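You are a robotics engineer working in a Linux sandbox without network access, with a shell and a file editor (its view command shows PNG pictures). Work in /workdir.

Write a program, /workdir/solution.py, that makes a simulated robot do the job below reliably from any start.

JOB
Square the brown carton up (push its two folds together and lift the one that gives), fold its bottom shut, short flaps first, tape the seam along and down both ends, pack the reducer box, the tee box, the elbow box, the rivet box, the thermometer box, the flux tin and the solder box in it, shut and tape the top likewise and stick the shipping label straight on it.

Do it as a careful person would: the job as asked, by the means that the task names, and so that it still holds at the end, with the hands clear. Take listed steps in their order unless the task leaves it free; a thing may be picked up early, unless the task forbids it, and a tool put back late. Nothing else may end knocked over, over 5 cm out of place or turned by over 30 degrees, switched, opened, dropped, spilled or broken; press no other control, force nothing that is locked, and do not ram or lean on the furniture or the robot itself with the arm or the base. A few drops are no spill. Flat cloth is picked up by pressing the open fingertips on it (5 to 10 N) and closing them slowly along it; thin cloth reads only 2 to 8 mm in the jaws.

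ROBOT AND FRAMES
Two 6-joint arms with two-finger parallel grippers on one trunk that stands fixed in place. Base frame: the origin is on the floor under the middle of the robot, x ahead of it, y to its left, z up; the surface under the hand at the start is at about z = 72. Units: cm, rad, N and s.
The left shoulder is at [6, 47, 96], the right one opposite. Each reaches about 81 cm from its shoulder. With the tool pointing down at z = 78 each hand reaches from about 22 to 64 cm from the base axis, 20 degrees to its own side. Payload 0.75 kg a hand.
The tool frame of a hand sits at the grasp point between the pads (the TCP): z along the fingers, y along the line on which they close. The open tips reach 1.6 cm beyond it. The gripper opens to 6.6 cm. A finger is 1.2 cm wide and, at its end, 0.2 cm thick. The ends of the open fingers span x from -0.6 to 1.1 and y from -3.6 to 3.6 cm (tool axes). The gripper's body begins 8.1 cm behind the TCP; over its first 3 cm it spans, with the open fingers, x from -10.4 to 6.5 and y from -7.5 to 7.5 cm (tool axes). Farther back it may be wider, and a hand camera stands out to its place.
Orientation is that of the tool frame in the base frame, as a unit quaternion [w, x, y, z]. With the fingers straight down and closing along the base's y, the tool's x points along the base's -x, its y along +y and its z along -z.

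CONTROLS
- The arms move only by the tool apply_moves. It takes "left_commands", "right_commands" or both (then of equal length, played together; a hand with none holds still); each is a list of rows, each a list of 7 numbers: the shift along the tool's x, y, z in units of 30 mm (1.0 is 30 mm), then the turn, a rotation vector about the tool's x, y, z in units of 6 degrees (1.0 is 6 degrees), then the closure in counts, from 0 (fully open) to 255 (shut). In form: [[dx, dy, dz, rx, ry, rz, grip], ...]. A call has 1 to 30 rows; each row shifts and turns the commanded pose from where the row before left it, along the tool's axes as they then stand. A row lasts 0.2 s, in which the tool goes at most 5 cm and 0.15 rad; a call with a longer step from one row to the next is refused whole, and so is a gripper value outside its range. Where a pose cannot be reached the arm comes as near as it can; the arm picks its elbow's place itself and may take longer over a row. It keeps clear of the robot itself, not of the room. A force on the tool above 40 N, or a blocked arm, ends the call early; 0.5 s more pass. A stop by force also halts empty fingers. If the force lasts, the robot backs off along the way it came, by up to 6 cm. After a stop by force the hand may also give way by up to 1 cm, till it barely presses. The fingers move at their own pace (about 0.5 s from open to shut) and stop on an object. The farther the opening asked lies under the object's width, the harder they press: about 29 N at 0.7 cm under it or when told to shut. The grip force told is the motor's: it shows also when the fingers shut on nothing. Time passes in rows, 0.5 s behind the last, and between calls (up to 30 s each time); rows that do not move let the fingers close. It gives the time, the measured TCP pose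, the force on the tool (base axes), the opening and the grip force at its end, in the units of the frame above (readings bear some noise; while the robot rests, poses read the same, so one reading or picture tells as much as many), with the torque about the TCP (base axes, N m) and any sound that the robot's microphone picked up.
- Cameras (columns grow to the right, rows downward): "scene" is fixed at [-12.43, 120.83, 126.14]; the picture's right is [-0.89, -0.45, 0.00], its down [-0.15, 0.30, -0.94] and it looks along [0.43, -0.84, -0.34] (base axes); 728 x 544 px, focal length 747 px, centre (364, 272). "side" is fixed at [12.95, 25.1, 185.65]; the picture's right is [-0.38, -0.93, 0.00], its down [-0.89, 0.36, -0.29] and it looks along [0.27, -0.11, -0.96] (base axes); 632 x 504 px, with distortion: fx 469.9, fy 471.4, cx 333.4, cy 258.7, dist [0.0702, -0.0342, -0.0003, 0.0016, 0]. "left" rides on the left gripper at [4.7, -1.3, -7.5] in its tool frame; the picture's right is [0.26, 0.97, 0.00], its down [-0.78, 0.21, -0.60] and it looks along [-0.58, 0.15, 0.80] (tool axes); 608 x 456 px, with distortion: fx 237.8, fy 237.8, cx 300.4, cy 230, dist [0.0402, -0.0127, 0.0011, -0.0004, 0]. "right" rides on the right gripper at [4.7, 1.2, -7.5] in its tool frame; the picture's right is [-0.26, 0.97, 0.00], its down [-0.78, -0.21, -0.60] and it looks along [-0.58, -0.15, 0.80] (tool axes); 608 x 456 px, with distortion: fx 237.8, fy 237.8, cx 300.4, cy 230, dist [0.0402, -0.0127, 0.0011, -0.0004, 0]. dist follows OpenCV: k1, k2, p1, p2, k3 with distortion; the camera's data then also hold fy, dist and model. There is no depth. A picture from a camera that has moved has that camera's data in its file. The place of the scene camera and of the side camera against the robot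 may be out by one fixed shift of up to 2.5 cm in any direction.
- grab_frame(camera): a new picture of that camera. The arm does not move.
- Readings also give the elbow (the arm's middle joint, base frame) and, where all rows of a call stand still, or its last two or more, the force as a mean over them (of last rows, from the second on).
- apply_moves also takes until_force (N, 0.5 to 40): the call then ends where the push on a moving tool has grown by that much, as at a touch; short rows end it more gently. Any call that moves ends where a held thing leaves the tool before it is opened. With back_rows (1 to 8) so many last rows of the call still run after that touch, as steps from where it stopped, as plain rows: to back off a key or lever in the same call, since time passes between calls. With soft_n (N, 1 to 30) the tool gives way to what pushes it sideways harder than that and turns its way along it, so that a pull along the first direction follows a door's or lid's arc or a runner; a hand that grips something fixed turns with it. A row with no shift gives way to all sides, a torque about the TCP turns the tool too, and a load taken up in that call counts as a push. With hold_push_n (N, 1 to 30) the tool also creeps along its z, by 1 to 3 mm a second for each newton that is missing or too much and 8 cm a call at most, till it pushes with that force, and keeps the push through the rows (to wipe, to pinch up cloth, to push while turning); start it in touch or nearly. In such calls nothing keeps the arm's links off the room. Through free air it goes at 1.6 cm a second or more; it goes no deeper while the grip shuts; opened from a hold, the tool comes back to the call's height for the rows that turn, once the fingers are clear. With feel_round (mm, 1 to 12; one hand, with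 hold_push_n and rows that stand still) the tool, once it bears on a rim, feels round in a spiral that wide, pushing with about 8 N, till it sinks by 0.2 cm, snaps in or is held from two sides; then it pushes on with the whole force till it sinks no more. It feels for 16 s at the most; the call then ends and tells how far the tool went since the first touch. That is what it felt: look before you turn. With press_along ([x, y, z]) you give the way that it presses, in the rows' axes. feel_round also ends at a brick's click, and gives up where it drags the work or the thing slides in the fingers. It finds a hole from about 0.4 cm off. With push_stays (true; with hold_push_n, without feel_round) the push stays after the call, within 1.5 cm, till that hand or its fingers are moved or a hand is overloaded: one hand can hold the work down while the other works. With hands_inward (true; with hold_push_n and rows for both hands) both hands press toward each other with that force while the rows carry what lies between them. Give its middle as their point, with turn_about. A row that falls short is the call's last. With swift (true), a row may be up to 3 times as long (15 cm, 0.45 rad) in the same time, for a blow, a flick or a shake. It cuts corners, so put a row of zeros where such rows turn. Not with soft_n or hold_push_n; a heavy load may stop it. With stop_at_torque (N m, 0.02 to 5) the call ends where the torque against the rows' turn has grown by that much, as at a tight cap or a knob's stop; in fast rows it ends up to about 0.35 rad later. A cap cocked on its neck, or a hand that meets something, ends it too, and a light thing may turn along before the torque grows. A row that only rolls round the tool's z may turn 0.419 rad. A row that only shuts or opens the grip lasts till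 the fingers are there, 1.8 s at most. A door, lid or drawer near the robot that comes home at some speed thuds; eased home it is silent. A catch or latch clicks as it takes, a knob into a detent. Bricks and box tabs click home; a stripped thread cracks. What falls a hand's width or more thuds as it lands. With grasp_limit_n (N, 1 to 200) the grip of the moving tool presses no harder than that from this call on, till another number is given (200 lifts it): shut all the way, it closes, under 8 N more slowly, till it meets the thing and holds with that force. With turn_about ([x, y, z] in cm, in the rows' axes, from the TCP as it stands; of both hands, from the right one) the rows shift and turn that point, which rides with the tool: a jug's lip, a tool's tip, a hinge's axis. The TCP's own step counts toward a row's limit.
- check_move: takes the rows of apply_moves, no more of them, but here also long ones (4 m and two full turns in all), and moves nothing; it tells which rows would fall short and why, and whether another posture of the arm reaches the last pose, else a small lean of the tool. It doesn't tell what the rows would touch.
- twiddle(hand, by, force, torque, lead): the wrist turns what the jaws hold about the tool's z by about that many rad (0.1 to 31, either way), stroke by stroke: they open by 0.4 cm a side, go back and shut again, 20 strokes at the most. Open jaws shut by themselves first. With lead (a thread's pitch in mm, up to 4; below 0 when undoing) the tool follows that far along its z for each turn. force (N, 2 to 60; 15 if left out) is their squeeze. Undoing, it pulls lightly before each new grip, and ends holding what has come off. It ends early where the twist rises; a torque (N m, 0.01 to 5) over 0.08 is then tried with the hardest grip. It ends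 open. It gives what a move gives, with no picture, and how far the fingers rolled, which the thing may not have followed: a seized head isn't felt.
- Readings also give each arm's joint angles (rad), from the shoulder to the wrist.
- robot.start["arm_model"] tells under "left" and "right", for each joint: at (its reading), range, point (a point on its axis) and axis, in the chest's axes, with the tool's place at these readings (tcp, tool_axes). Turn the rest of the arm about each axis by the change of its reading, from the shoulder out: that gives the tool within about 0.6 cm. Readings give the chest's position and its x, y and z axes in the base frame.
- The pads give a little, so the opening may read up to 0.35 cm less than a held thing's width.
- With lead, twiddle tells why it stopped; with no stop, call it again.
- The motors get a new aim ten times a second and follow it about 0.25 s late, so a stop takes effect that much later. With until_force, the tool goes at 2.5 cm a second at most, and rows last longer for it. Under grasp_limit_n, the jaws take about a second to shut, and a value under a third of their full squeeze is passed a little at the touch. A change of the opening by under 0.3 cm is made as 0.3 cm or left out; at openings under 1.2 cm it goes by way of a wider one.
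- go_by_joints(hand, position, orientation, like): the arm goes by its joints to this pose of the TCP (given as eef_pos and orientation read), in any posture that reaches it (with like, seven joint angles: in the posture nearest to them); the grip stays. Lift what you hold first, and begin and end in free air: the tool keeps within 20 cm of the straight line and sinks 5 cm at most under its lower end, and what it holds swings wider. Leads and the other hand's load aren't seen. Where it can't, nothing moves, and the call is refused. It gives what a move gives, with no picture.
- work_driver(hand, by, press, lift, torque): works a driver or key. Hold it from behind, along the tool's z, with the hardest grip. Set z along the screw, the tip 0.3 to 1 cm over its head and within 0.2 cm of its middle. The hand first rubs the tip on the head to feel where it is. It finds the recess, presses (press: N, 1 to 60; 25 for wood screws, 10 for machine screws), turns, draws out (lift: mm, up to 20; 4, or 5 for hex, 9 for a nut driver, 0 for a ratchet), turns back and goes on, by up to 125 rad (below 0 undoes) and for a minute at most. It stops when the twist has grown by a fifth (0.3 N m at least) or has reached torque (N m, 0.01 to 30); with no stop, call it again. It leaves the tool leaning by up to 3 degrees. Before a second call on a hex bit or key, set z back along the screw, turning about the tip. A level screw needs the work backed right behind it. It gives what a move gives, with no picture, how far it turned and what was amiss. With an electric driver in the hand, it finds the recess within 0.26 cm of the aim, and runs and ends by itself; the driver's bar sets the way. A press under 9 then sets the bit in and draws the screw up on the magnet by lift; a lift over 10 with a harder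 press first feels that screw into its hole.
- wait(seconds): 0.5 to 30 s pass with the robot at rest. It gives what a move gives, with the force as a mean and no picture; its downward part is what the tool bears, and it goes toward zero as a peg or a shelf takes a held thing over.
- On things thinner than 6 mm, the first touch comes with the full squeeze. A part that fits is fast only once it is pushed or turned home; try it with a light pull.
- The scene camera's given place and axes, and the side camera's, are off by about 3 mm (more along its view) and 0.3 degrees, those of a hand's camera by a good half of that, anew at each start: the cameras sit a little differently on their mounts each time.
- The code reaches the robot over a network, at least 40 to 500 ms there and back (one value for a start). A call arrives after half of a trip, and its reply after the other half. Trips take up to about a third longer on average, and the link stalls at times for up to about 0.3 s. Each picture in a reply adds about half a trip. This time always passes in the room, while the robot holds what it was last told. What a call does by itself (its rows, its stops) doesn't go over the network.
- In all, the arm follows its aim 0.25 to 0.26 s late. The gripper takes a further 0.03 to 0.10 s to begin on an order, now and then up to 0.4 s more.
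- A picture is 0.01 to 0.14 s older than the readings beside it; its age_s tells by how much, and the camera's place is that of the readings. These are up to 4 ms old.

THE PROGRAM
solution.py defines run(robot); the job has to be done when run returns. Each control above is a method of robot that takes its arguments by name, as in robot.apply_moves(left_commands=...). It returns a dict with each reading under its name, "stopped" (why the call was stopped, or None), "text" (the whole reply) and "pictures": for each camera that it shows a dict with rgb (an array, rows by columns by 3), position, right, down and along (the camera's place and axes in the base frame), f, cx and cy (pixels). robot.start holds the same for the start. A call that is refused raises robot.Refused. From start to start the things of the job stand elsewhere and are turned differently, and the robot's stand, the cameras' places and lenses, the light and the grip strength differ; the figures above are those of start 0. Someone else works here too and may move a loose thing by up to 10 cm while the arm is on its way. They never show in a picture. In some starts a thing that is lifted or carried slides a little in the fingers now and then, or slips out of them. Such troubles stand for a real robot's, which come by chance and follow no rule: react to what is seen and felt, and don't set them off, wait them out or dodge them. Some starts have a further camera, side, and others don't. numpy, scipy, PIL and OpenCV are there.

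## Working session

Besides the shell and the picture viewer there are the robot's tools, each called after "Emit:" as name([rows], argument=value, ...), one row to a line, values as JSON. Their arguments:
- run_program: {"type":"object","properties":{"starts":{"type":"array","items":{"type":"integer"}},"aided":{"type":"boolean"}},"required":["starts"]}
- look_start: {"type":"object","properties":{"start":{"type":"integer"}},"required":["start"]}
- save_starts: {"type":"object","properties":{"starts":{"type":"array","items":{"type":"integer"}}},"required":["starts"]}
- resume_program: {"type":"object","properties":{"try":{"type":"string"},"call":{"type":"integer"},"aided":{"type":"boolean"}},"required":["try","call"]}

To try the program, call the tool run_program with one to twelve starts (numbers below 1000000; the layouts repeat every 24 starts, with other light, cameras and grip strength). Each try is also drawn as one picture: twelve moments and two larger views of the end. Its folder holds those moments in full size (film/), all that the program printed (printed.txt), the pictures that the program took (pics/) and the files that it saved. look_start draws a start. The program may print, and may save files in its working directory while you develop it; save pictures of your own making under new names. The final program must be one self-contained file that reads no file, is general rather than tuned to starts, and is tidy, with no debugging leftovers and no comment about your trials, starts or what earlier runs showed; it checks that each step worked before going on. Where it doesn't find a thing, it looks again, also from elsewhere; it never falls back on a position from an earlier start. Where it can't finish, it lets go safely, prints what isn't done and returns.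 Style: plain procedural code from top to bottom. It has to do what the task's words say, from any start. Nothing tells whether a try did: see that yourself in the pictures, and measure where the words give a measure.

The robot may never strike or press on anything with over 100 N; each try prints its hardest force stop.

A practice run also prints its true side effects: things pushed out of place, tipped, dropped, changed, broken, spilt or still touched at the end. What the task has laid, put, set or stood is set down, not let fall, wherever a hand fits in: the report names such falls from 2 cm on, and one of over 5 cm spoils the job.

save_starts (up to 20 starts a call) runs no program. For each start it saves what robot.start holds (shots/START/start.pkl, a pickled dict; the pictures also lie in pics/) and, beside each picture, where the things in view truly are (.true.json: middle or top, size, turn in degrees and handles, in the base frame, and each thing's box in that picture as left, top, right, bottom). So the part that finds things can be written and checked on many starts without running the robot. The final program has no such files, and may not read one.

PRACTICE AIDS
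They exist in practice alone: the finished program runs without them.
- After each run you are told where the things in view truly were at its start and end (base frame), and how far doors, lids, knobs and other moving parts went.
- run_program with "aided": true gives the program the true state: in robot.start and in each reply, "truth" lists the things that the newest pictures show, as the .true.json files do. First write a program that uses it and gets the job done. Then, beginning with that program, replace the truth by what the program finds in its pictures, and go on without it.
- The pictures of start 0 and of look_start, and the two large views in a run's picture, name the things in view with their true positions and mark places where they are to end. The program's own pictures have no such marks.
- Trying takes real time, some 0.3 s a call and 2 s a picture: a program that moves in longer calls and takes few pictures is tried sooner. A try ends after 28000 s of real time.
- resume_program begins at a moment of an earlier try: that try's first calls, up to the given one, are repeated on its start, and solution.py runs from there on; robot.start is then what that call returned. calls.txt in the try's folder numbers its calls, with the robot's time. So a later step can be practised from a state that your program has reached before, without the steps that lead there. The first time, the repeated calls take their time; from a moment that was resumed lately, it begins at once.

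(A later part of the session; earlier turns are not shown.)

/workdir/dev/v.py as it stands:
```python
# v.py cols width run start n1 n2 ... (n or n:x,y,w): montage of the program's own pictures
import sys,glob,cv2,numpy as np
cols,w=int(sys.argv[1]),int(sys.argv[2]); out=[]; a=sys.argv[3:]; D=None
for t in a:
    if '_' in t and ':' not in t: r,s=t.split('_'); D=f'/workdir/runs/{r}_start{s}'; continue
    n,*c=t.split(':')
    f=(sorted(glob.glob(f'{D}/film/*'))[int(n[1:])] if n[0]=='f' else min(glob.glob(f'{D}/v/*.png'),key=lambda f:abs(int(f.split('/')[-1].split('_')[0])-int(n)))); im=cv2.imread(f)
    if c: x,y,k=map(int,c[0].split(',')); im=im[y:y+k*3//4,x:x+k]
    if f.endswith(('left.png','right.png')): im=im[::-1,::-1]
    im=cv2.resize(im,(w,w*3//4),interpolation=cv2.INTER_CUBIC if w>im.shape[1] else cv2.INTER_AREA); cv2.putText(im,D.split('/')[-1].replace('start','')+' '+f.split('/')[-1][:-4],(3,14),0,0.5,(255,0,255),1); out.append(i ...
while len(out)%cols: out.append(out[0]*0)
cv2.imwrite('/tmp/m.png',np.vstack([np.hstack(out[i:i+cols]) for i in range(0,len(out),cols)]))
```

Emit:
run_program(starts=[35,31,40,27], aided=true)

```text
start 35: the program ran to its end; ended at 619 s after 343 calls; force stops 3, the hardest at 40 N; side effects: none; picture: runs/079_start35/film.png
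truly, at the start (base frame, cm): brown carton middle [45.8, 3.1, 72.2], turned -96.0 degrees; reducer box middle [64.0, 32.8, 75.2], turned -103.0 degrees; brown carton inside top [41.4, 3.6, 80.8], turned -96.0 degrees; tee box middle [61.4, 22.8, 74.8], turned -108.0 degrees; elbow box middle [56.5, 34.8, 74.6], turned -104.0 degrees; rivet box middle [53.8, 24.8, 74.5], turned -101.0 degrees; thermometer box middle [49.0, 36.8, 74.7], turned -107.0 degrees; flux tin middle [46.3, 26.8, 74.6], turned -105.0 degrees; solder box middle [41.4, 38.8, 75.0], turned -102.0 degrees; shipping label middle [50.8, -47.9, 80.7], turned -89.0 degrees; order board middle [51.4, 30.8, 72.6], turned -105.0 degrees; brown carton front bottom flap middle [36.5, 4.0, 72.2], turned to 0.0 degrees (shut 90.0, open 0.0); brown carton left bottom flap middle [37.2, 7.5, 72.9], turned to 0.0 degrees (shut 90.0, open 0.0); brown carton back bottom flap middle [34.8, -12.9, 73.2], turned to 0.0 degrees (shut 90.0, open 0.0); brown carton left wall middle [46.2, 6.6, 72.9], turned to 2.0 degrees (shut 90.0, open 0.0); brown carton back wall middle [44.1, -13.8, 73.2], turned to 178.0 degrees (shut 90.0, open 0.0)
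truly, at the end (base frame, cm): brown carton middle [36.0, -2.9, 85.6], turned -82.0 degrees; reducer box middle [65.0, 35.7, 75.2], turned -104.0 degrees; brown carton inside top [44.5, -1.7, 90.1], turned -82.0 degrees; tee box middle [61.4, 22.8, 74.8], turned -108.0 degrees; elbow box middle [56.5, 34.8, 74.6], turned -104.0 degrees; rivet box middle [53.8, 24.8, 74.5], turned -101.0 degrees; thermometer box middle [49.0, 36.8, 74.7], turned -107.0 degrees; flux tin middle [46.3, 26.8, 74.6], turned -105.0 degrees; solder box middle [41.4, 38.8, 75.0], turned -102.0 degrees; shipping label middle [50.8, -47.9, 80.7], turned -89.0 degrees; red tape gun middle [43.7, -32.5, 76.1], turned -1.0 degrees; tape board middle [43.6, -41.1, 72.6], turned -89.0 degrees; label feeder middle [53.4, -47.8, 76.9], turned -89.0 degrees; brown carton right wall middle [46.3, -14.0, 85.6], turned to 87.7 degrees (shut 90.0, open 0.0); order board middle [51.4, 30.8, 72.6], turned -105.0 degrees; brown carton left wall middle [42.9, 10.1, 85.6], turned to 87.7 degrees (shut 90.0, open 0.0)
truly, parts that move: brown carton front bottom flap turns from 90 (shut) to 0 (open) degrees: 0 at the start, -1.5 to 90.3 on the way, 90 at the end; brown carton left bottom flap turns from 90 (shut) to 0 (open) degrees: 0 at the start, 0 to 105.5 on the way, 89.8 at the end; brown carton back bottom flap turns from 90 (shut) to 0 (open) degrees: 0 at the start, -2.6 to 90.3 on the way, 90.1 at the end; brown carton left wall turns from 90 (shut) to 0 (open) degrees: 2 at the start, 2 to 93.5 on the way, 87.7 at the end; brown carton back wall turns from 90 (shut) to 0 (open) degrees: 178 at the start, 86.5 to 178 on the way, 92.3 at the end; brown carton right bottom flap turns from 90 (shut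) to 0 (open) degrees: -0 at the start, -0 to 106.4 on the way, 89.8 at the end; brown carton right wall turns from 90 (shut) to 0 (open) degrees: 2 at the start, 2 to 93.5 on the way, 87.7 at the end; brown carton back top flap turns from 90 (shut) to 0 (open) degrees: 0 at the start, -0.1 to 1.2 on the way, 1.2 at the end
Trying to tip the carton onto its side: the carton does not tip over
Trying to tip the carton onto its side: the carton does not tip over
Trying to pack the reducer box: stopped in row 9 (left hand): the force on the tool passed its limit at 40 N (the readings are from after the stop); the commanded pose is now the measured one
Trying to pack the reducer box: stopped in row 9 (left hand): the force on the tool passed its limit at 40 N (the readings are from after the stop); the commanded pose is now the measured one
Trying to pack the reducer box: stopped in row 10 (left hand): the force on the tool passed its limit at 40 N (the readings are from after the stop); the commanded pose is now the measured one
Trying to pack the reducer box: the fingers have missed the reducer box
Not done: pack the reducer box; pack the tee box; pack the elbow box; pack the rivet box; pack the thermometer box; pack the flux tin; pack the solder box; fold the short top flaps and the far one; fold the near top flap; tape the top seam; stick the label on

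start 31: the program ran to its end; ended at 841 s after 469 calls; force stops 4, the hardest at 41 N; side effects: none; picture: runs/079_start31/film.png
truly, at the start (base frame, cm): brown carton middle [38.5, 9.0, 72.2], turned -90.0 degrees; reducer box middle [50.5, 46.5, 75.2], turned -71.0 degrees; brown carton inside top [34.0, 9.0, 80.8], turned -90.0 degrees; tee box middle [53.6, 36.6, 74.8], turned -76.0 degrees; elbow box middle [43.1, 44.1, 74.6], turned -72.0 degrees; rivet box middle [46.2, 34.2, 74.5], turned -69.0 degrees; thermometer box middle [35.6, 41.8, 74.7], turned -75.0 degrees; flux tin middle [38.7, 31.9, 74.6], turned -73.0 degrees; solder box middle [28.2, 39.4, 75.0], turned -70.0 degrees; shipping label middle [49.0, -44.0, 80.7], turned -90.0 degrees; brown carton front bottom flap middle [29.1, 9.0, 72.2], turned to 0.0 degrees (shut 90.0, open 0.0); brown carton left bottom flap middle [29.5, 12.5, 72.9], turned to 0.0 degrees (shut 90.0, open 0.0); brown carton back bottom flap middle [29.1, -8.0, 73.2], turned to 0.0 degrees (shut 90.0, open 0.0); brown carton left wall middle [38.5, 12.5, 72.9], turned to 2.0 degrees (shut 90.0, open 0.0); brown carton back wall middle [38.5, -8.0, 73.2], turned to 178.0 degrees (shut 90.0, open 0.0); brown carton front top flap middle [47.9, 9.0, 72.2], turned to 0.0 degrees (shut 90.0, open 0.0)
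truly, at the end (base frame, cm): brown carton middle [33.7, -3.9, 85.6], turned -90.0 degrees; reducer box middle [51.1, 47.5, 75.2], turned -82.0 degrees; brown carton inside top [42.4, -3.9, 90.1], turned -90.0 degrees; tee box middle [53.6, 36.6, 74.8], turned -76.0 degrees; elbow box middle [43.1, 44.1, 74.6], turned -72.0 degrees; rivet box middle [46.2, 34.2, 74.5], turned -69.0 degrees; thermometer box middle [35.6, 41.8, 74.7], turned -75.0 degrees; flux tin middle [38.7, 31.9, 74.6], turned -73.0 degrees; solder box middle [28.2, 39.4, 75.0], turned -70.0 degrees; shipping label middle [49.0, -44.0, 80.7], turned -90.0 degrees; tape board middle [42.0, -37.0, 72.6], turned -90.0 degrees; brown carton right wall middle [42.4, -16.4, 85.6], turned to 87.7 degrees (shut 90.0, open 0.0); order board middle [40.9, 38.0, 72.6], turned -73.0 degrees; red tape gun middle [42.0, -28.6, 76.1], turned 3.0 degrees; label feeder middle [51.6, -44.0, 76.9], turned -90.0 degrees; brown carton right bottom flap middle [42.6, -12.1, 90.3], turned to 89.8 degrees (shut 90.0, open 0.0)
truly, parts that move: brown carton front bottom flap turns from 90 (shut) to 0 (open) degrees: 0 at the start, -1.6 to 90.3 on the way, 90 at the end; brown carton left bottom flap turns from 90 (shut) to 0 (open) degrees: 0 at the start, 0 to 108.3 on the way, 89.8 at the end; brown carton back bottom flap turns from 90 (shut) to 0 (open) degrees: 0 at the start, -2.1 to 90.3 on the way, 89.9 at the end; brown carton left wall turns from 90 (shut) to 0 (open) degrees: 2 at the start, 2 to 89.3 on the way, 87.7 at the end; brown carton back wall turns from 90 (shut) to 0 (open) degrees: 178 at the start, 90.8 to 178 on the way, 92.3 at the end; brown carton front top flap turns from 90 (shut) to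 0 (open) degrees: 0 at the start, -0.2 to 1.1 on the way, 1.1 at the end; brown carton back top flap turns from 90 (shut) to 0 (open) degrees: 0 at the start, -0.1 to 1.2 on the way, 1.2 at the end; brown carton right bottom flap turns from 90 (shut) to 0 (open) degrees: -0 at the start, -0 to 117.4 on the way, 89.8 at the end
Trying to tape the bottom seam: the tape does not take on the end wall
Trying to tip the carton onto its side: the carton does not tip over
Trying to tip the carton onto its side: the carton does not tip over
Trying to tip the carton onto its side: the carton does not tip over
Trying to stand it on its bottom: the carton does not tip over
Trying to stand it on its bottom: the carton does not tip over
Trying to pack the reducer box: stopped in row 8 (left hand): the force on the tool passed its limit at 40 N (the readings are from after the stop); the commanded pose is now the measured one
Trying to pack the reducer box: stopped in row 9 (left hand): the force on the tool passed its limit at 41 N (the readings are from after the stop); the commanded pose is now the measured one
Trying to pack the reducer box: stopped in row 9 (left hand): the force on the tool passed its limit at 40 N (the readings are from after the stop); the commanded pose is now the measured one
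Trying to pack the reducer box: stopped in row 9 (left hand): the force on the tool passed its limit at 40 N (the readings are from after the stop); the commanded pose is now the measured one
Not done: pack the reducer box; pack the tee box; pack the elbow box; pack the rivet box; pack the thermometer box; pack the flux tin; pack the solder box; fold the short top flaps and the far one; fold the near top flap; tape the top seam; stick the label on

start 40: the program ran to its end; ended at 948 s after 539 calls; force stops 1, the hardest at 45 N; side effects: none; picture: runs/079_start40/film.png
truly, at the start (base frame, cm): brown carton middle [42.2, 13.8, 72.2], turned -87.0 degrees; reducer box middle [55.7, 44.0, 75.2], turned -88.0 degrees; brown carton inside top [37.7, 13.6, 80.8], turned -87.0 degrees; tee box middle [55.8, 33.6, 74.8], turned -93.0 degrees; elbow box middle [47.9, 43.9, 74.6], turned -89.0 degrees; rivet box middle [48.0, 33.5, 74.5], turned -86.0 degrees; thermometer box middle [40.1, 43.8, 74.7], turned -92.0 degrees; flux tin middle [40.2, 33.4, 74.6], turned -90.0 degrees; solder box middle [32.3, 43.8, 75.0], turned -87.0 degrees; shipping label middle [52.8, -39.1, 80.7], turned -95.0 degrees; brown carton back bottom flap middle [33.8, -3.7, 73.2], turned to 0.0 degrees (shut 90.0, open 0.0); brown carton front bottom flap middle [32.8, 13.3, 72.2], turned to 0.0 degrees (shut 90.0, open 0.0); brown carton back wall middle [43.1, -3.1, 73.2], turned to 178.0 degrees (shut 90.0, open 0.0); brown carton left bottom flap middle [33.0, 16.8, 72.9], turned to 0.0 degrees (shut 90.0, open 0.0); brown carton left wall middle [42.0, 17.3, 72.9], turned to 2.0 degrees (shut 90.0, open 0.0); brown carton back top flap middle [52.5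, -2.6, 73.2], turned to 0.0 degrees (shut 90.0, open 0.0)
truly, at the end (base frame, cm): brown carton middle [43.8, 9.6, 77.2], turned -34.0 degrees; shipping label middle [36.8, -2.7, 82.5], turned 57.0 degrees; order board middle [44.0, 38.7, 72.6], turned -90.0 degrees; tape board middle [46.5, -31.5, 72.6], turned -95.0 degrees; label feeder middle [55.4, -39.3, 76.9], turned -95.0 degrees; red tape gun middle [46.4, -23.6, 76.1], turned -4.0 degrees; brown carton left top flap middle [32.8, 6.7, 81.9], turned to 89.9 degrees (shut 90.0, open 0.0); brown carton left wall middle [29.1, 8.9, 77.2], turned to 87.7 degrees (shut 90.0, open 0.0); brown carton front top flap middle [41.4, 6.0, 82.3], turned to 90.1 degrees (shut 90.0, open 0.0)
truly, parts that move: brown carton back bottom flap turns from 90 (shut) to 0 (open) degrees: 0 at the start, -4 to 90.3 on the way, 90 at the end; brown carton front bottom flap turns from 90 (shut) to 0 (open) degrees: 0 at the start, -1.4 to 90.3 on the way, 90 at the end; brown carton back wall turns from 90 (shut) to 0 (open) degrees: 178 at the start, 86.5 to 178 on the way, 92.3 at the end; brown carton left bottom flap turns from 90 (shut) to 0 (open) degrees: 0 at the start, 0 to 102.1 on the way, 89.7 at the end; brown carton left wall turns from 90 (shut) to 0 (open) degrees: 2 at the start, 2 to 93.5 on the way, 87.7 at the end; brown carton back top flap turns from 90 (shut) to 0 (open) degrees: 0 at the start, -22.8 to 90.3 on the way, 90.1 at the end; brown carton left top flap turns from 90 (shut) to 0 (open) degrees: 0 at the start, -0.3 to 107.9 on the way, 89.9 at the end; brown carton front top flap turns from 90 (shut) to 0 (open) degrees: 0 at the start, -24.9 to 90.3 on the way, 90.1 at the end
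Trying to pack the rivet box: stopped in row 5 (left hand): the held thing left the tool; the commanded pose is now the measured one
Trying to pack the solder box: the fingers have missed the solder box
Trying to fold the short top flaps and the far one: stopped in row 8 (right hand): the force on the tool passed its limit at 45 N (the readings are from after the stop); the commanded pose is now the measured one
The label lies 0 degrees off the carton's edges.
The carton is packed, taped and labelled.

start 27: the program ran to its end; ended at 1013 s after 556 calls; force stops 1, the hardest at 50 N; side effects: none; picture: runs/079_start27/film.png
truly, at the start (base frame, cm): brown carton middle [37.1, 11.9, 72.2], turned -84.0 degrees; reducer box middle [55.9, 38.8, 75.2], turned -151.0 degrees; brown carton inside top [32.7, 11.5, 80.8], turned -84.0 degrees; tee box middle [46.7, 34.1, 74.8], turned -156.0 degrees; elbow box middle [52.4, 45.8, 74.6], turned -152.0 degrees; rivet box middle [43.1, 41.1, 74.5], turned -149.0 degrees; thermometer box middle [48.9, 52.7, 74.7], turned -155.0 degrees; flux tin middle [39.6, 48.0, 74.6], turned -153.0 degrees; solder box middle [45.3, 59.7, 75.0], turned -150.0 degrees; shipping label middle [55.3, -36.5, 80.7], turned -78.0 degrees; brown carton back bottom flap middle [29.5, -5.9, 73.2], turned to 0.0 degrees (shut 90.0, open 0.0); brown carton front bottom flap middle [27.8, 11.0, 72.2], turned to 0.0 degrees (shut 90.0, open 0.0); brown carton back wall middle [38.8, -5.0, 73.2], turned to 178.0 degrees (shut 90.0, open 0.0); brown carton left bottom flap middle [27.8, 14.5, 72.9], turned to 0.0 degrees (shut 90.0, open 0.0); brown carton left wall middle [36.8, 15.4, 72.9], turned to 2.0 degrees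 (shut 90.0, open 0.0); brown carton back top flap middle [48.1, -4.1, 73.2], turned to 0.0 degrees (shut 90.0, open 0.0)
truly, at the end (base frame, cm): brown carton middle [42.7, 8.7, 77.2], turned -30.0 degrees; shipping label middle [37.2, -3.5, 82.5], turned 60.0 degrees; order board middle [46.0, 46.9, 72.6], turned -153.0 degrees; tape board middle [47.1, -31.1, 72.6], turned -78.0 degrees; red tape gun middle [45.1, -23.2, 76.1], turned 18.0 degrees; label feeder middle [57.9, -36.0, 76.9], turned -78.0 degrees; brown carton left top flap middle [31.9, 5.0, 81.9], turned to 89.8 degrees (shut 90.0, open 0.0); brown carton left wall middle [28.1, 7.0, 77.2], turned to 87.8 degrees (shut 90.0, open 0.0); brown carton front top flap middle [40.6, 4.9, 82.3], turned to 90.1 degrees (shut 90.0, open 0.0); brown carton back wall middle [34.6, -6.7, 77.2], turned to 92.2 degrees (shut 90.0, open 0.0)
truly, parts that move: brown carton back bottom flap turns from 90 (shut) to 0 (open) degrees: 0 at the start, -1.1 to 90.3 on the way, 90 at the end; brown carton front bottom flap turns from 90 (shut) to 0 (open) degrees: 0 at the start, -1.4 to 90.3 on the way, 90 at the end; brown carton back wall turns from 90 (shut) to 0 (open) degrees: 178 at the start, 88.3 to 178 on the way, 92.2 at the end; brown carton left bottom flap turns from 90 (shut) to 0 (open) degrees: 0 at the start, 0 to 108.6 on the way, 89.7 at the end; brown carton left wall turns from 90 (shut) to 0 (open) degrees: 2 at the start, 2 to 91.7 on the way, 87.8 at the end; brown carton back top flap turns from 90 (shut) to 0 (open) degrees: 0 at the start, -23.2 to 90.3 on the way, 90.1 at the end; brown carton left top flap turns from 90 (shut) to 0 (open) degrees: 0 at the start, -0.8 to 107.9 on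 the way, 89.8 at the end; brown carton front top flap turns from 90 (shut) to 0 (open) degrees: 0 at the start, -27.1 to 90.3 on the way, 90.1 at the end
Trying to fold the short top flaps and the far one: stopped in row 8 (right hand): the force on the tool passed its limit at 50 N (the readings are from after the stop); the commanded pose is now the measured one
Trying to tape the top seam: the tape does not run off the roll
The label lies 0 degrees off the carton's edges.
The carton is packed, taped and labelled.
```

```bash
cd /workdir; grep -n "CHECKPOINT\|TROUBLE" runs/079_start35/log.txt | cut -c1-200; awk '/CHECKPOINT 6/,/CHECKPOINT 9/' runs/079_start35/log.txt | cut -c1-220 | head -120
```

```text
1:CHECKPOINT 0 look over the table call 0 cpu 0
44:CHECKPOINT 1 square the carton up call 17 cpu 19
89:CHECKPOINT 2 stand it on its top call 52 cpu 26
103:CHECKPOINT 3 fold the short bottom flaps and the far one call 62 cpu 27
141:CHECKPOINT 4 fold the near bottom flap call 102 cpu 30
153:CHECKPOINT 5 tape the bottom seam call 113 cpu 31
275:CHECKPOINT 6 tip the carton onto its side call 187 cpu 35
298:TROUBLE tip the carton onto its side the carton does not tip over
324:TROUBLE tip the carton onto its side the carton does not tip over
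336:CHECKPOINT 7 stand it on its bottom call 241 cpu 41
351:CHECKPOINT 8 spread the top flaps call 252 cpu 43
363:CHECKPOINT 9 pack the reducer box call 264 cpu 44
375:TROUBLE pack the reducer box stopped in row 9 (left hand): the force on the tool passed its limit at 40 N (the readings are from after the stop); the commanded pose is now the measured one clock: 
416:TROUBLE pack the reducer box stopped in row 9 (left hand): the force on the tool passed its limit at 40 N (the readings are from after the stop); the commanded pose is now the measured one clock: 
458:TROUBLE pack the reducer box stopped in row 10 (left hand): the force on the tool passed its limit at 40 N (the readings are from after the stop); the commanded pose is now the measured one clock:
506:TROUBLE pack the reducer box the fingers have missed the reducer box
CHECKPOINT 6 tip the carton onto its side call 187 cpu 35
[191 344] push_round:1458 l p[29.1 15.6 95 ] d[0.1 -0.3 0.5] a1 F[0 2 3] o6.60
[192 346] push_round:1458 l p[28.9 15.7 94.9] d[-0.1 -0.2 0.4] a1 F[2 -3 -1] o0.00
[193 350] push_round:1458 r p[48.6 -12.5 93.4] d[0.1 -0 -1.8] a2 F[1 1 -4] o6.57
[194 352] push_round:1458 r p[48.8 -12.4 93.7] d[0.2 0 -1.5] a1 F[-1 -1 -3] o0.00
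[195] SEEN push_round:1459 [39.2 2 147.2] [90 90 90 90] 0.58 moved [-0.3 0.1 0 ] err [-0.2 0.2 0.2] z 85.6 back b=90 front b=90 left b=90 left wall=88 right b=90
[196 353] push_round:1460 l p[29 15.7 88.6] d[-0.1 -0 0.1] a1 F[1 -0 3] o0.00 r p[48.2 -12.1 89.9] d[0.4 -0 0.8] a1 F[1 0 3] o0.00
[197 357] push_round:1461 l p[45.6 16.2 88.3] d[0 0.3 -0.2] a0 F[-6 1 2] o0.00 r p[32.2 -11.1 89 ] d[-0.2 -0.2 -0.2] a0 F[3 3 -3] o0.00
[198 359] push_round:1462 l p[45.5 18.6 93.8] d[-0 0.2 -0.7] a1 F[1 -1 -4] o0.00 r p[32.2 -13.5 95 ] d[-0.1 -0.1 -0.1] a0 F[0 -1 -4] o0.00
[199] SEEN push_round:1464 [38.8 2.3 91 ] [90 90 90 90] 0.65 moved [-0.8 0.4 1 ] err [-0.1 0.2 -2 ] z 85.6 back b=90 front b=90 left b=90 left wall=88 right b=90
slant left (54, 45) 0.45
[200 362] carry_round:1502 l p[33.6 19.7 91.9] d[-0.1 -0 -0 ] a1 F[0 -1 3] o3.80
slant right (54, 45) 0.45
[201 364] carry_round:1502 r p[34.2 -15.2 97.8] d[-0.1 0.1 -0.1] a0 F[5 4 -2] o0.00
[202 365] carry_round:1502 r p[34.4 -15.6 92.4] d[0.1 -0.4 0.5] a0 F[0 2 2] o3.80
[203] SEEN carry_round:1503 [38.9 2.3 92.2] [90 90 90 90] 0.66 moved [0.1 0 1.2] err [0 0.2 -0.8] z 85.6 front b=90 left b=90 left wall=88 right b=90
[204 367] carry_round:1504 l p[33.5 18.3 85.1] d[0.1 0.2 0.2] a0 F[-2 1 2] o3.80 r p[34.7 -13.6 85.1] d[0 0.3 0.2] a0 F[-3 -2 3] o3.80
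[205 369] carry_round:1505 l p[33.1 15.6 84.8] d[-0.4 -0.5 -0 ] a1 F[-4 13 7] o3.80 r p[34.1 -11.6 84.9] d[-0.5 0.3 0 ] a1 F[-3 -14 2] o3.81
[206 374] carry_round:1506 l p[43.2 15.7 86.5] d[0.9 -0.3 0.9] a3 F[-2 13 8] o3.77 r p[43.1 -11.9 86.8] d[0.7 0.1 1.3] a3 F[-4 -16 9] o3.73
[207 376] carry_round:1508 l p[42.1 18.5 84.8] d[-0.2 -0 -0.7] a1 F[6 -2 -4] o3.80 r p[41.9 -14.5 85 ] d[-0.4 0 -0.6] a2 F[7 3 -5] o3.80
[208 377] carry_round:1509 l p[42.2 20.9 93.7] d[-0.1 -0.1 -0.8] a1 F[0 -0 -4] o3.80 r p[42.1 -16.8 94.2] d[-0.2 0.2 -0.4] a1 F[1 0 -4] o3.80
tipped? [0.52, 0.54]
[209] SEEN has_tipped:1519 [45 1.9 91.3] [90 90 90 90] 0.52 moved [0 0 0] err [0.2 0.3 1.3] z 77.2 left wall=88
TROUBLE tip the carton onto its side the carton does not tip over
[211] truth (array([44.8, 1.5, 77.2]), 90.0) left wall=88
[212 379] stand_back:2262 l p[42.3 21 93.9] d[-0.1 -0 -0.7] a1 F[4 -0 -4] o3.80
[213 381] stand_back:2264 l p[45.3 26.7 99.7] d[0 0.1 -0.8] a1 F[1 0 -4] o3.80
[214 385] park:1142 l p[30.5 41.9 102.9] d[0.5 -0.1 -0.1] a0 F[4 -1 0] o3.80
[215 386] park:1142 l p[30.4 41.9 103.1] d[0.4 -0.1 0.1] a0 F[3 0 -1] o3.80
[216 387] stand_back:2262 r p[42.1 -16.8 94.5] d[-0.2 0.2 -0.1] a1 F[2 1 -3] o3.80
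[217 389] stand_back:2264 r p[45.1 -22.7 99.9] d[-0.2 0 -0.5] a1 F[-0 0 -3] o3.80
[218 393] park:1142 r p[30.3 -41.7 102.7] d[0.3 0.3 -0.3] a0 F[4 1 1] o3.80
[219 394] park:1142 r p[30.2 -41.7 102.8] d[0.2 0.3 -0.2] a0 F[1 0 -2] o3.80
tipped? [0.49, 0.58]
[220] SEEN has_tipped:1519 [45 1.9 91.2] [90 90 90 90] 0.49 moved [0 0 0]
slant left (54, 45) 0.45
[221 398] carry_round:1502 l p[40 19.3 92 ] d[0.2 -0 0.1] a0 F[0 -0 2] o3.80
[222 399] carry_round:1502 l p[39.9 19.3 91.9] d[0.1 -0 0.1] a0 F[1 -0 -1] o3.80
slant right (54, 45) 0.45
[223 402] carry_round:1502 r p[40.8 -15.8 92 ] d[0.2 -0.1 0.1] a1 F[-0 1 2] o3.80
[224 403] carry_round:1502 r p[40.7 -15.7 92.1] d[0.1 -0 0.2] a0 F[-0 0 -2] o3.80
[225] SEEN carry_round:1503 [45 1.9 91.2] [90 90 90 90] 0.51 moved [0 0 0] err [0.2 0.4 1.2] z 77.2 left b=90 left wall=88
[226 405] carry_round:1504 l p[39.6 17.7 84.7] d[-0.3 -0.1 -0.2] a0 F[-3 1 2] o3.80 r p[40.6 -14.5 84.7] d[0.1 -0.3 -0.2] a0 F[-4 -3 2] o3.80
[227 407] carry_round:1505 l p[39.4 15.4 84.8] d[-0.4 -0.4 -0 ] a2 F[-2 11 4] o3.77 r p[39.7 -11.5 84.9] d[-0.8 0.6 -0 ] a2 F[-4 -12 4] o3.80
[228 412] carry_round:1506 l p[42.7 15.8 86.1] d[0.4 -0.2 0.5] a2 F[-1 14 4] o3.81 r p[41.8 -11.3 85.7] d[-0.5 0.7 0.1] a1 F[-7 -16 2] o3.80
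[229 414] carry_round:1508 l p[42 18.8 84.9] d[-0.3 0.3 -0.7] a1 F[5 -1 -5] o3.80 r p[42 -14.3 85.1] d[-0.3 0.2 -0.5] a1 F[7 2 -4] o3.80
[230 415] carry_round:1509 l p[42.1 21 94.2] d[-0.3 -0 -0.4] a1 F[1 -0 -3] o3.80 r p[42 -16.8 94.3] d[-0.4 0.2 -0.3] a1 F[2 0 -4] o3.80
tipped? [0.64, 0.82]
[231] SEEN has_tipped:1519 [38.7 2 89 ] [90 90 90 90] 0.64 moved [0 0 0] err [5.1 -0.4 0 ] z 80.85 left wall=88
TROUBLE tip the carton onto its side the carton does not tip over
[233] truth (array([33.6, 2.4, 80.8]), 89.0) left b=90 left wall=88
[234 417] stand_back:2262 l p[42 21 94.2] d[-0.3 0 -0.4] a1 F[1 -0 -3] o3.80
[235 419] stand_back:2264 l p[45 26.9 100.1] d[-0.2 0.3 -0.4] a1 F[1 -0 -4] o3.80
[236 423] park:1142 l p[30.3 42 102.9] d[0.3 0 -0.1] a0 F[4 -1 1] o3.80
[237 424] park:1142 l p[30.3 42.1 103.1] d[0.3 0.1 0.1] a1 F[2 -1 -0] o3.80
[238 425] stand_back:2262 r p[42 -16.8 94.6] d[-0.3 0.2 0.1] a1 F[1 1 -2] o3.80
[239 427] stand_back:2264 r p[45 -22.6 100.1] d[-0.2 0.1 -0.4] a1 F[-0 1 -3] o3.80
[240 431] park:1142 r p[30.1 -41.7 102.8] d[0.1 0.3 -0.2] a1 F[3 1 2] o3.80
[241 432] park:1142 r p[30 -41.8 103 ] d[0 0.2 -0 ] a1 F[0 0 -3] o3.80
tipped? [0.65, 0.89]
[242] SEEN has_tipped:1519 [42 2 89.1] [0 0 0 0] 0.89 moved [0 0 0] err [8.4 -0.4 0.1] z 80.9 left b=90 left wall=88
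CHECKPOINT 7 stand it on its bottom call 241 cpu 41
slant left (54, 55) 0.42
[243 437] carry_round:1502 l p[39.7 19.6 88.2] d[0.2 0 0.1] a0 F[0 -1 3] o3.80
[244 438] carry_round:1502 l p[39.4 19.6 88.2] d[-0 0 0.1] a0 F[-2 0 -2] o3.80
slant right (54, 45) 0.45
[245 441] carry_round:1502 r p[39 -15.4 88.3] d[0.1 0.1 0.1] a0 F[0 2 3] o3.80
[246 442] carry_round:1502 r p[39 -15.3 88.2] d[0.1 0.1 0.1] a0 F[2 2 -2] o3.80
[247] SEEN carry_round:1503 [42 2 89.1] [0 0 0 0] 0.85 moved [0 0 0] err [8.4 -0.4 0.1] z 80.9 left b=90 left wall=88 right b=90
[248 444] carry_round:1504 l p[39.4 18.2 80.9] d[0 0.2 -0.2] a0 F[-2 2 2] o3.80 r p[38.6 -14 81.2] d[-0.3 -0 0 ] a0 F[-2 -1 4] o3.80
[249 446] carry_round:1505 l p[38.8 15.6 81 ] d[-0.6 -0.4 -0.2] a2 F[-1 13 3] o3.74 r p[38.6 -11.7 81 ] d[-0.4 0.3 -0.1] a1 F[-5 -14 6] o3.80
[250 451] carry_round:1506 l p[37.1 18.6 80.3] d[-0.1 -0.4 0.1] a1 F[-4 16 3] o3.80 r p[37.6 -9 80 ] d[0.3 0 -0.1] a1 F[-5 -17 2] o3.80
[251 452] carry_round:1508 l p[36.8 21.5 79.8] d[-0.5 -0 -0.4] a1 F[4 -2 -6] o3.80 r p[37.2 -11.7 79.6] d[-0.1 -0.2 -0.5] a1 F[5 2 -6] o3.80
[252 454] carry_round:1509 l p[36.5 23.6 88.9] d[-0.8 -0.4 -0.3] a1 F[3 -2 -4] o3.80 r p[37.2 -14.2 88.6] d[-0.1 -0.2 -0.6] a1 F[5 3 -4] o3.80
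tipped? [0.67, 0.48]
[253] SEEN has_tipped:1519 [36.3 4.9 90.2] [0 0 0 0] 0.48 moved [0 0 0] err [-0 0.2 -0.8] z 85.6 left b=90 left wall=88 right b=90
CHECKPOINT 8 spread the top flaps call 252 cpu 43
[254 456] spread_long_flaps:2016 l p[36.7 23.8 94.8] d[-0.5 -0.2 -0.4] a0 F[0 -0 -4] o3.80
[255 460] spread_long_flaps:2016 l p[42 5.4 100.7] d[-0.3 -0.1 -0.7] a1 F[-5 5 -2] o3.80
[256 461] spread_long_flaps:2016 l p[41.9 5.5 95.3] d[-0.5 -0 -0.1] a1 F[-0 -2 2] o0.00
[257 462] spread_long_flaps:2016 r p[37.2 -14.2 94.5] d[-0.1 -0.2 -0.7] a1 F[-1 0 -4] o3.80
[258 466] spread_long_flaps:2016 r p[30.5 -5.7 99.9] d[0.1 -0 -1.5] a2 F[-0 1 -4] o3.80
[259 468] spread_long_flaps:2016 r p[30.5 4.1 94.9] d[0.2 -0.1 -0.6] a0 F[-5 -8 -2] o0.00
[260] SEEN spread_long_flaps:2017 [36.5 4.9 91.6] [0 0 0 0] 0.51 moved [0.1 0 1.4] err [0.1 0.2 0.6] z 85.6 back b=90 front b=90 left b=90 left wall=88 right b=90
[261 470] spread_long_flaps:2018 l p[43.2 5.6 91.9] d[0.8 -0.1 1.5] a2 F[2 1 18] o0.00 r p[31.4 4.2 91.8] d[0.9 0.1 1.3] a2 F[1 -3 17] o0.00
[262 472] spread_long_flaps:2019 l p[48.5 5.2 91.8] d[0.6 -0.6 2 ] a3 F[-4 -0 15] o0.00 r p[23.3 4.5 89.2] d[-1.8 0.5 -0.5] a2 F[4 6 -0] o0.00
[263 474] spread_long_flaps:2020 l p[44 5.4 96.9] d[-0.2 -0.4 -0.8] a1 F[1 0 -3] o0.00 r p[28.8 4.2 97 ] d[-0 0.2 -0.7] a1 F[1 -0 -4] o0.00
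[264 480] park:1142 r p[29.9 -42 103.1] d[-0.1 -0 0.1] a0 F[4 0 2] o0.00
CHECKPOINT 9 pack the reducer box call 264 cpu 44
```

View /workdir/runs/079_start35/film.png

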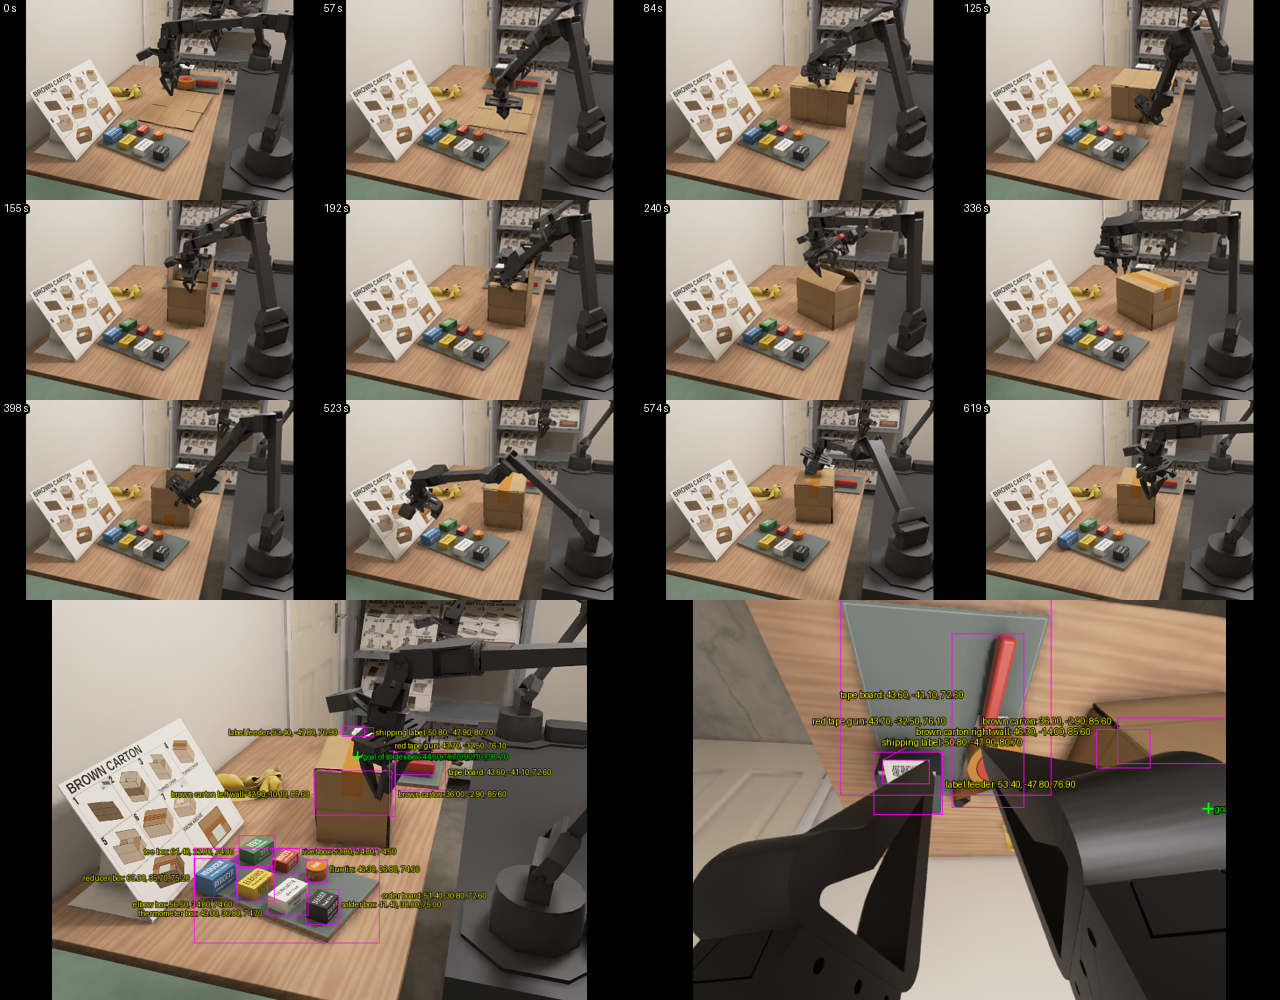

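```bash
cd /workdir; sed -n 1,50p dev/src/85_pack.py; grep -n "Stance\|ON_SIDE\|BOTTOM_UP\|UPRIGHT\|LYING" dev/src/*.py | head -20; ls runs/079_start35/v | sed -n 1,200p | tr '\n' ' '; cd dev; python3 v.py 3 500 079_35 203 208 209 210 211 220
```

```text
# ---------------------------------------------------------------- packing

# Each item's place along the carton, its row, and the side from which it is slid up to a wall or neighbour.
SLOTS = {"reducer box": (-8.2, -1, 1), "tee box": (8.3, -1, -1), "elbow box": (0.1, -1, 0), "rivet box": (-9.0, 1, 1),
         "thermometer box": (8.1, 1, -1), "flux tin": (-4.2, 1, 1), "solder box": (1.2, 1, 0)}
FLOOR = 2 * CARD - 2 * HALF_HEIGHT - CARD


def tip_onto_side():
    tip_over(HALF_TURNED, [0] * 4, free_spot(43, 2, 90), {"left": (4.5, -1), "right": (4.5, -1)})


def tip_upright():
    tip_over(UPRIGHT, [0] * 4, free_spot(37, 5, 90), {"left": (2.5, 0), "right": (2.5, 0)})


def spread_long_flaps():
    """Bends the long flaps outward to make room for the hand."""
    def push(hand, angle, away=0, up=0):
        out = MIRROR[hand] * Y
        normal = out * cos(angle) - Z * sin(angle)
        point = HALF_WIDTH * out + 6.5 * (Z * cos(angle) + out * sin(angle)) + up * Z
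        point -= (away + 0.6 + 0.7 * max(0, 1 - angle / 20)) * normal
        R = turn(Y, -22 * MIRROR[hand]) @ leaning(90 * MIRROR[hand], 0)
        return on_carton(tips_at(point, R, 0, 5 * normal * min(1, angle / 8) * (away == 0)))

    for hand in HANDS:
        travel(hand, push(hand, 0, 1.2, 5), push(hand, 0), push(hand, 32))
    confirm_carton()
    move(step=2, **{hand: push(hand, 0, 1.2) for hand in HANDS})
    move(step=1, **{hand: [push(hand, angle) for angle in (0, 8, 20, 32)] for hand in HANDS})
    move(step=1.5, **{hand: [push(hand, 10, 1), push(hand, 10, 1, 7)] for hand in HANDS})
    S.flaps = [0, 0, -10, -10]
    park("right")


def packing_way(name, pose, facing, quarter, sideways):
    """Aims for grasping an item, lifting it, and lowering it into its slot with the hand leaning over the middle."""
    _, width, height = S.sizes[name]
    x, row, approach = SLOTS[name]
    pitch = np.interp(facing * x, (-8, -4, 0, 4, 8), (-24, -5, 12, 22, 32))
    azimuth = pose[2] + 90 * quarter
    R = leaning(azimuth, np.clip(pitch, -22, 27))
    middle = vec(pose[0], pose[1], level_at(pose) + height / 2)
    grasp = tips_at(middle + (height / 2 - 1.1) * Z + 0.9 * R[:, 2], R, min(OPEN, width + 2))
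    held = (middle - grasp.p) @ R
    grasp = tips_at(backed(grasp, -1.6).p, turn(heading(azimuth), sideways) @ R, grasp.opening)
    lowering = []
    for up, share, short in ((21, 0.3, 3), (14, 0.6, 2.2), (9, 0.9, 1.6), (4, 1, 1.2), (1, 1, 1), (0.4, 1, 0), (0, 1, 0)):
dev/src/55_things.py:7:Stance = namedtuple("Stance", "tilt skirt height fold", defaults=(90,))
dev/src/55_things.py:8:LYING = Stance(-90, FLAP, TABLE + HALF_WIDTH + CARD)
dev/src/55_things.py:9:BOTTOM_UP = Stance(0, FLAP, TABLE + FLAP + HALF_HEIGHT)
dev/src/55_things.py:10:HALF_TURNED = Stance(-90, CARD, TABLE + HALF_WIDTH + CARD)
dev/src/55_things.py:11:UPRIGHT = Stance(0, CARD, TABLE + CARD + HALF_HEIGHT)
dev/src/60_table.py:110:    fits = {fold: fit_carton(views, LYING._replace(fold=fold), pose, [55 * (fold > 80), 0, 0, 0], 15 if S.failures else 9)
dev/src/60_table.py:115:    S.stance = LYING if fold > 80 else None
dev/src/70_carton.py:130:    S.stance, S.flaps, S.carton = LYING, [0, 0, 0, 0], vec(*placed((-1.6, 0, 0), pose)[:2], pose[2] + 180)
dev/src/70_carton.py:294:    tip_over(BOTTOM_UP, ((40, 68), 0, 0, 0), free_spot(39, -1, 90), {"left": (2, -1), "right": (2, 1)})
dev/src/85_pack.py:15:    tip_over(UPRIGHT, [0] * 4, free_spot(37, 5, 90), {"left": (2.5, 0), "right": (2.5, 0)})
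002_left.pkl 002_left.png 003_right.pkl 003_right.png 004_side.pkl 004_side.png 006_left.pkl 006_left.png 007_right.pkl 007_right.png 009_left.pkl 009_left.png 010_right.pkl 010_right.png 012_left.pkl 012_left.png 013_right.pkl 013_right.png 015_left.pkl 015_left.png 016_right.pkl 016_right.png 018_left.pkl 018_left.png 019_right.pkl 019_right.png 020_side.pkl 020_side.png 027_side.pkl 027_side.png 038_side.pkl 038_side.png 048_side.pkl 048_side.png 050_side.pkl 050_side.png 053_side.pkl 053_side.png 057_side.pkl 057_side.png 063_side.pkl 063_side.png 070_side.pkl 070_side.png 075_side.pkl 075_side.png 085_side.pkl 085_side.png 087_side.pkl 087_side.png 088_scene.pkl 088_scene.png 090_side.pkl 090_side.png 091_scene.pkl 091_scene.png 093_side.pkl 093_side.png 094_scene.pkl 094_scene.png 097_side.pkl 097_side.png 103_side.pkl 103_side.png 106_side.pkl 106_side.png 114_side.pkl 114_side.png 117_side.pkl 117_side.png 118_right.pkl 118_right.png 126_side.pkl 126_side.png 129_side.pkl 129_side.png 131_right.pkl 131_right.png 132_left.pkl 132_left.png 138_right.pkl 138_right.png 140_right.pkl 140_right.png 143_right.pkl 143_right.png 145_right.pkl 145_right.png 148_right.pkl 148_right.png 150_left.pkl 150_left.png 158_right.pkl 158_right.png 166_right.pkl 166_right.png 168_right.pkl 168_right.png 170_right.pkl 170_right.png 174_right.pkl 174_right.png 181_right.pkl 181_right.png 188_side.pkl 188_side.png 189_left.pkl 189_left.png 190_right.pkl 190_right.png 195_side.pkl 195_side.png 199_side.pkl 199_side.png 203_side.pkl 203_side.png 209_side.pkl 209_side.png 210_side.pkl 210_side.png 211_scene.pkl 211_scene.png 220_side.pkl 220_side.png 225_side.pkl 225_side.png 231_side.pkl 231_side.png 232_side.pkl 232_side.png 233_scene.pkl 233_scene.png 242_side.pkl 242_side.png 247_side.pkl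 247_side.png 253_side.pkl 253_side.png 260_side.pkl 260_side.png 266_left.pkl 266_left.png 267_side.pkl 267_side.png 273_side.pkl 273_side.png 274_scene.pkl 274_scene.png 284_side.pkl 284_side.png 286_left.pkl 286_left.png 288_left.pkl 288_left.png 289_side.pkl 289_side.png 295_side.pkl 295_side.png 296_scene.pkl 296_scene.png 306_side.pkl 306_side.png 308_left.pkl 308_left.png 310_left.pkl 310_left.png 311_side.pkl 311_side.png 317_side.pkl 317_side.png 318_scene.pkl 318_scene.png 328_side.pkl 328_side.png 330_left.pkl 330_left.png 332_left.pkl 332_left.png 333_side.pkl 333_side.png 337_side.pkl 337_side.png 338_scene.pkl 338_scene.png 
```

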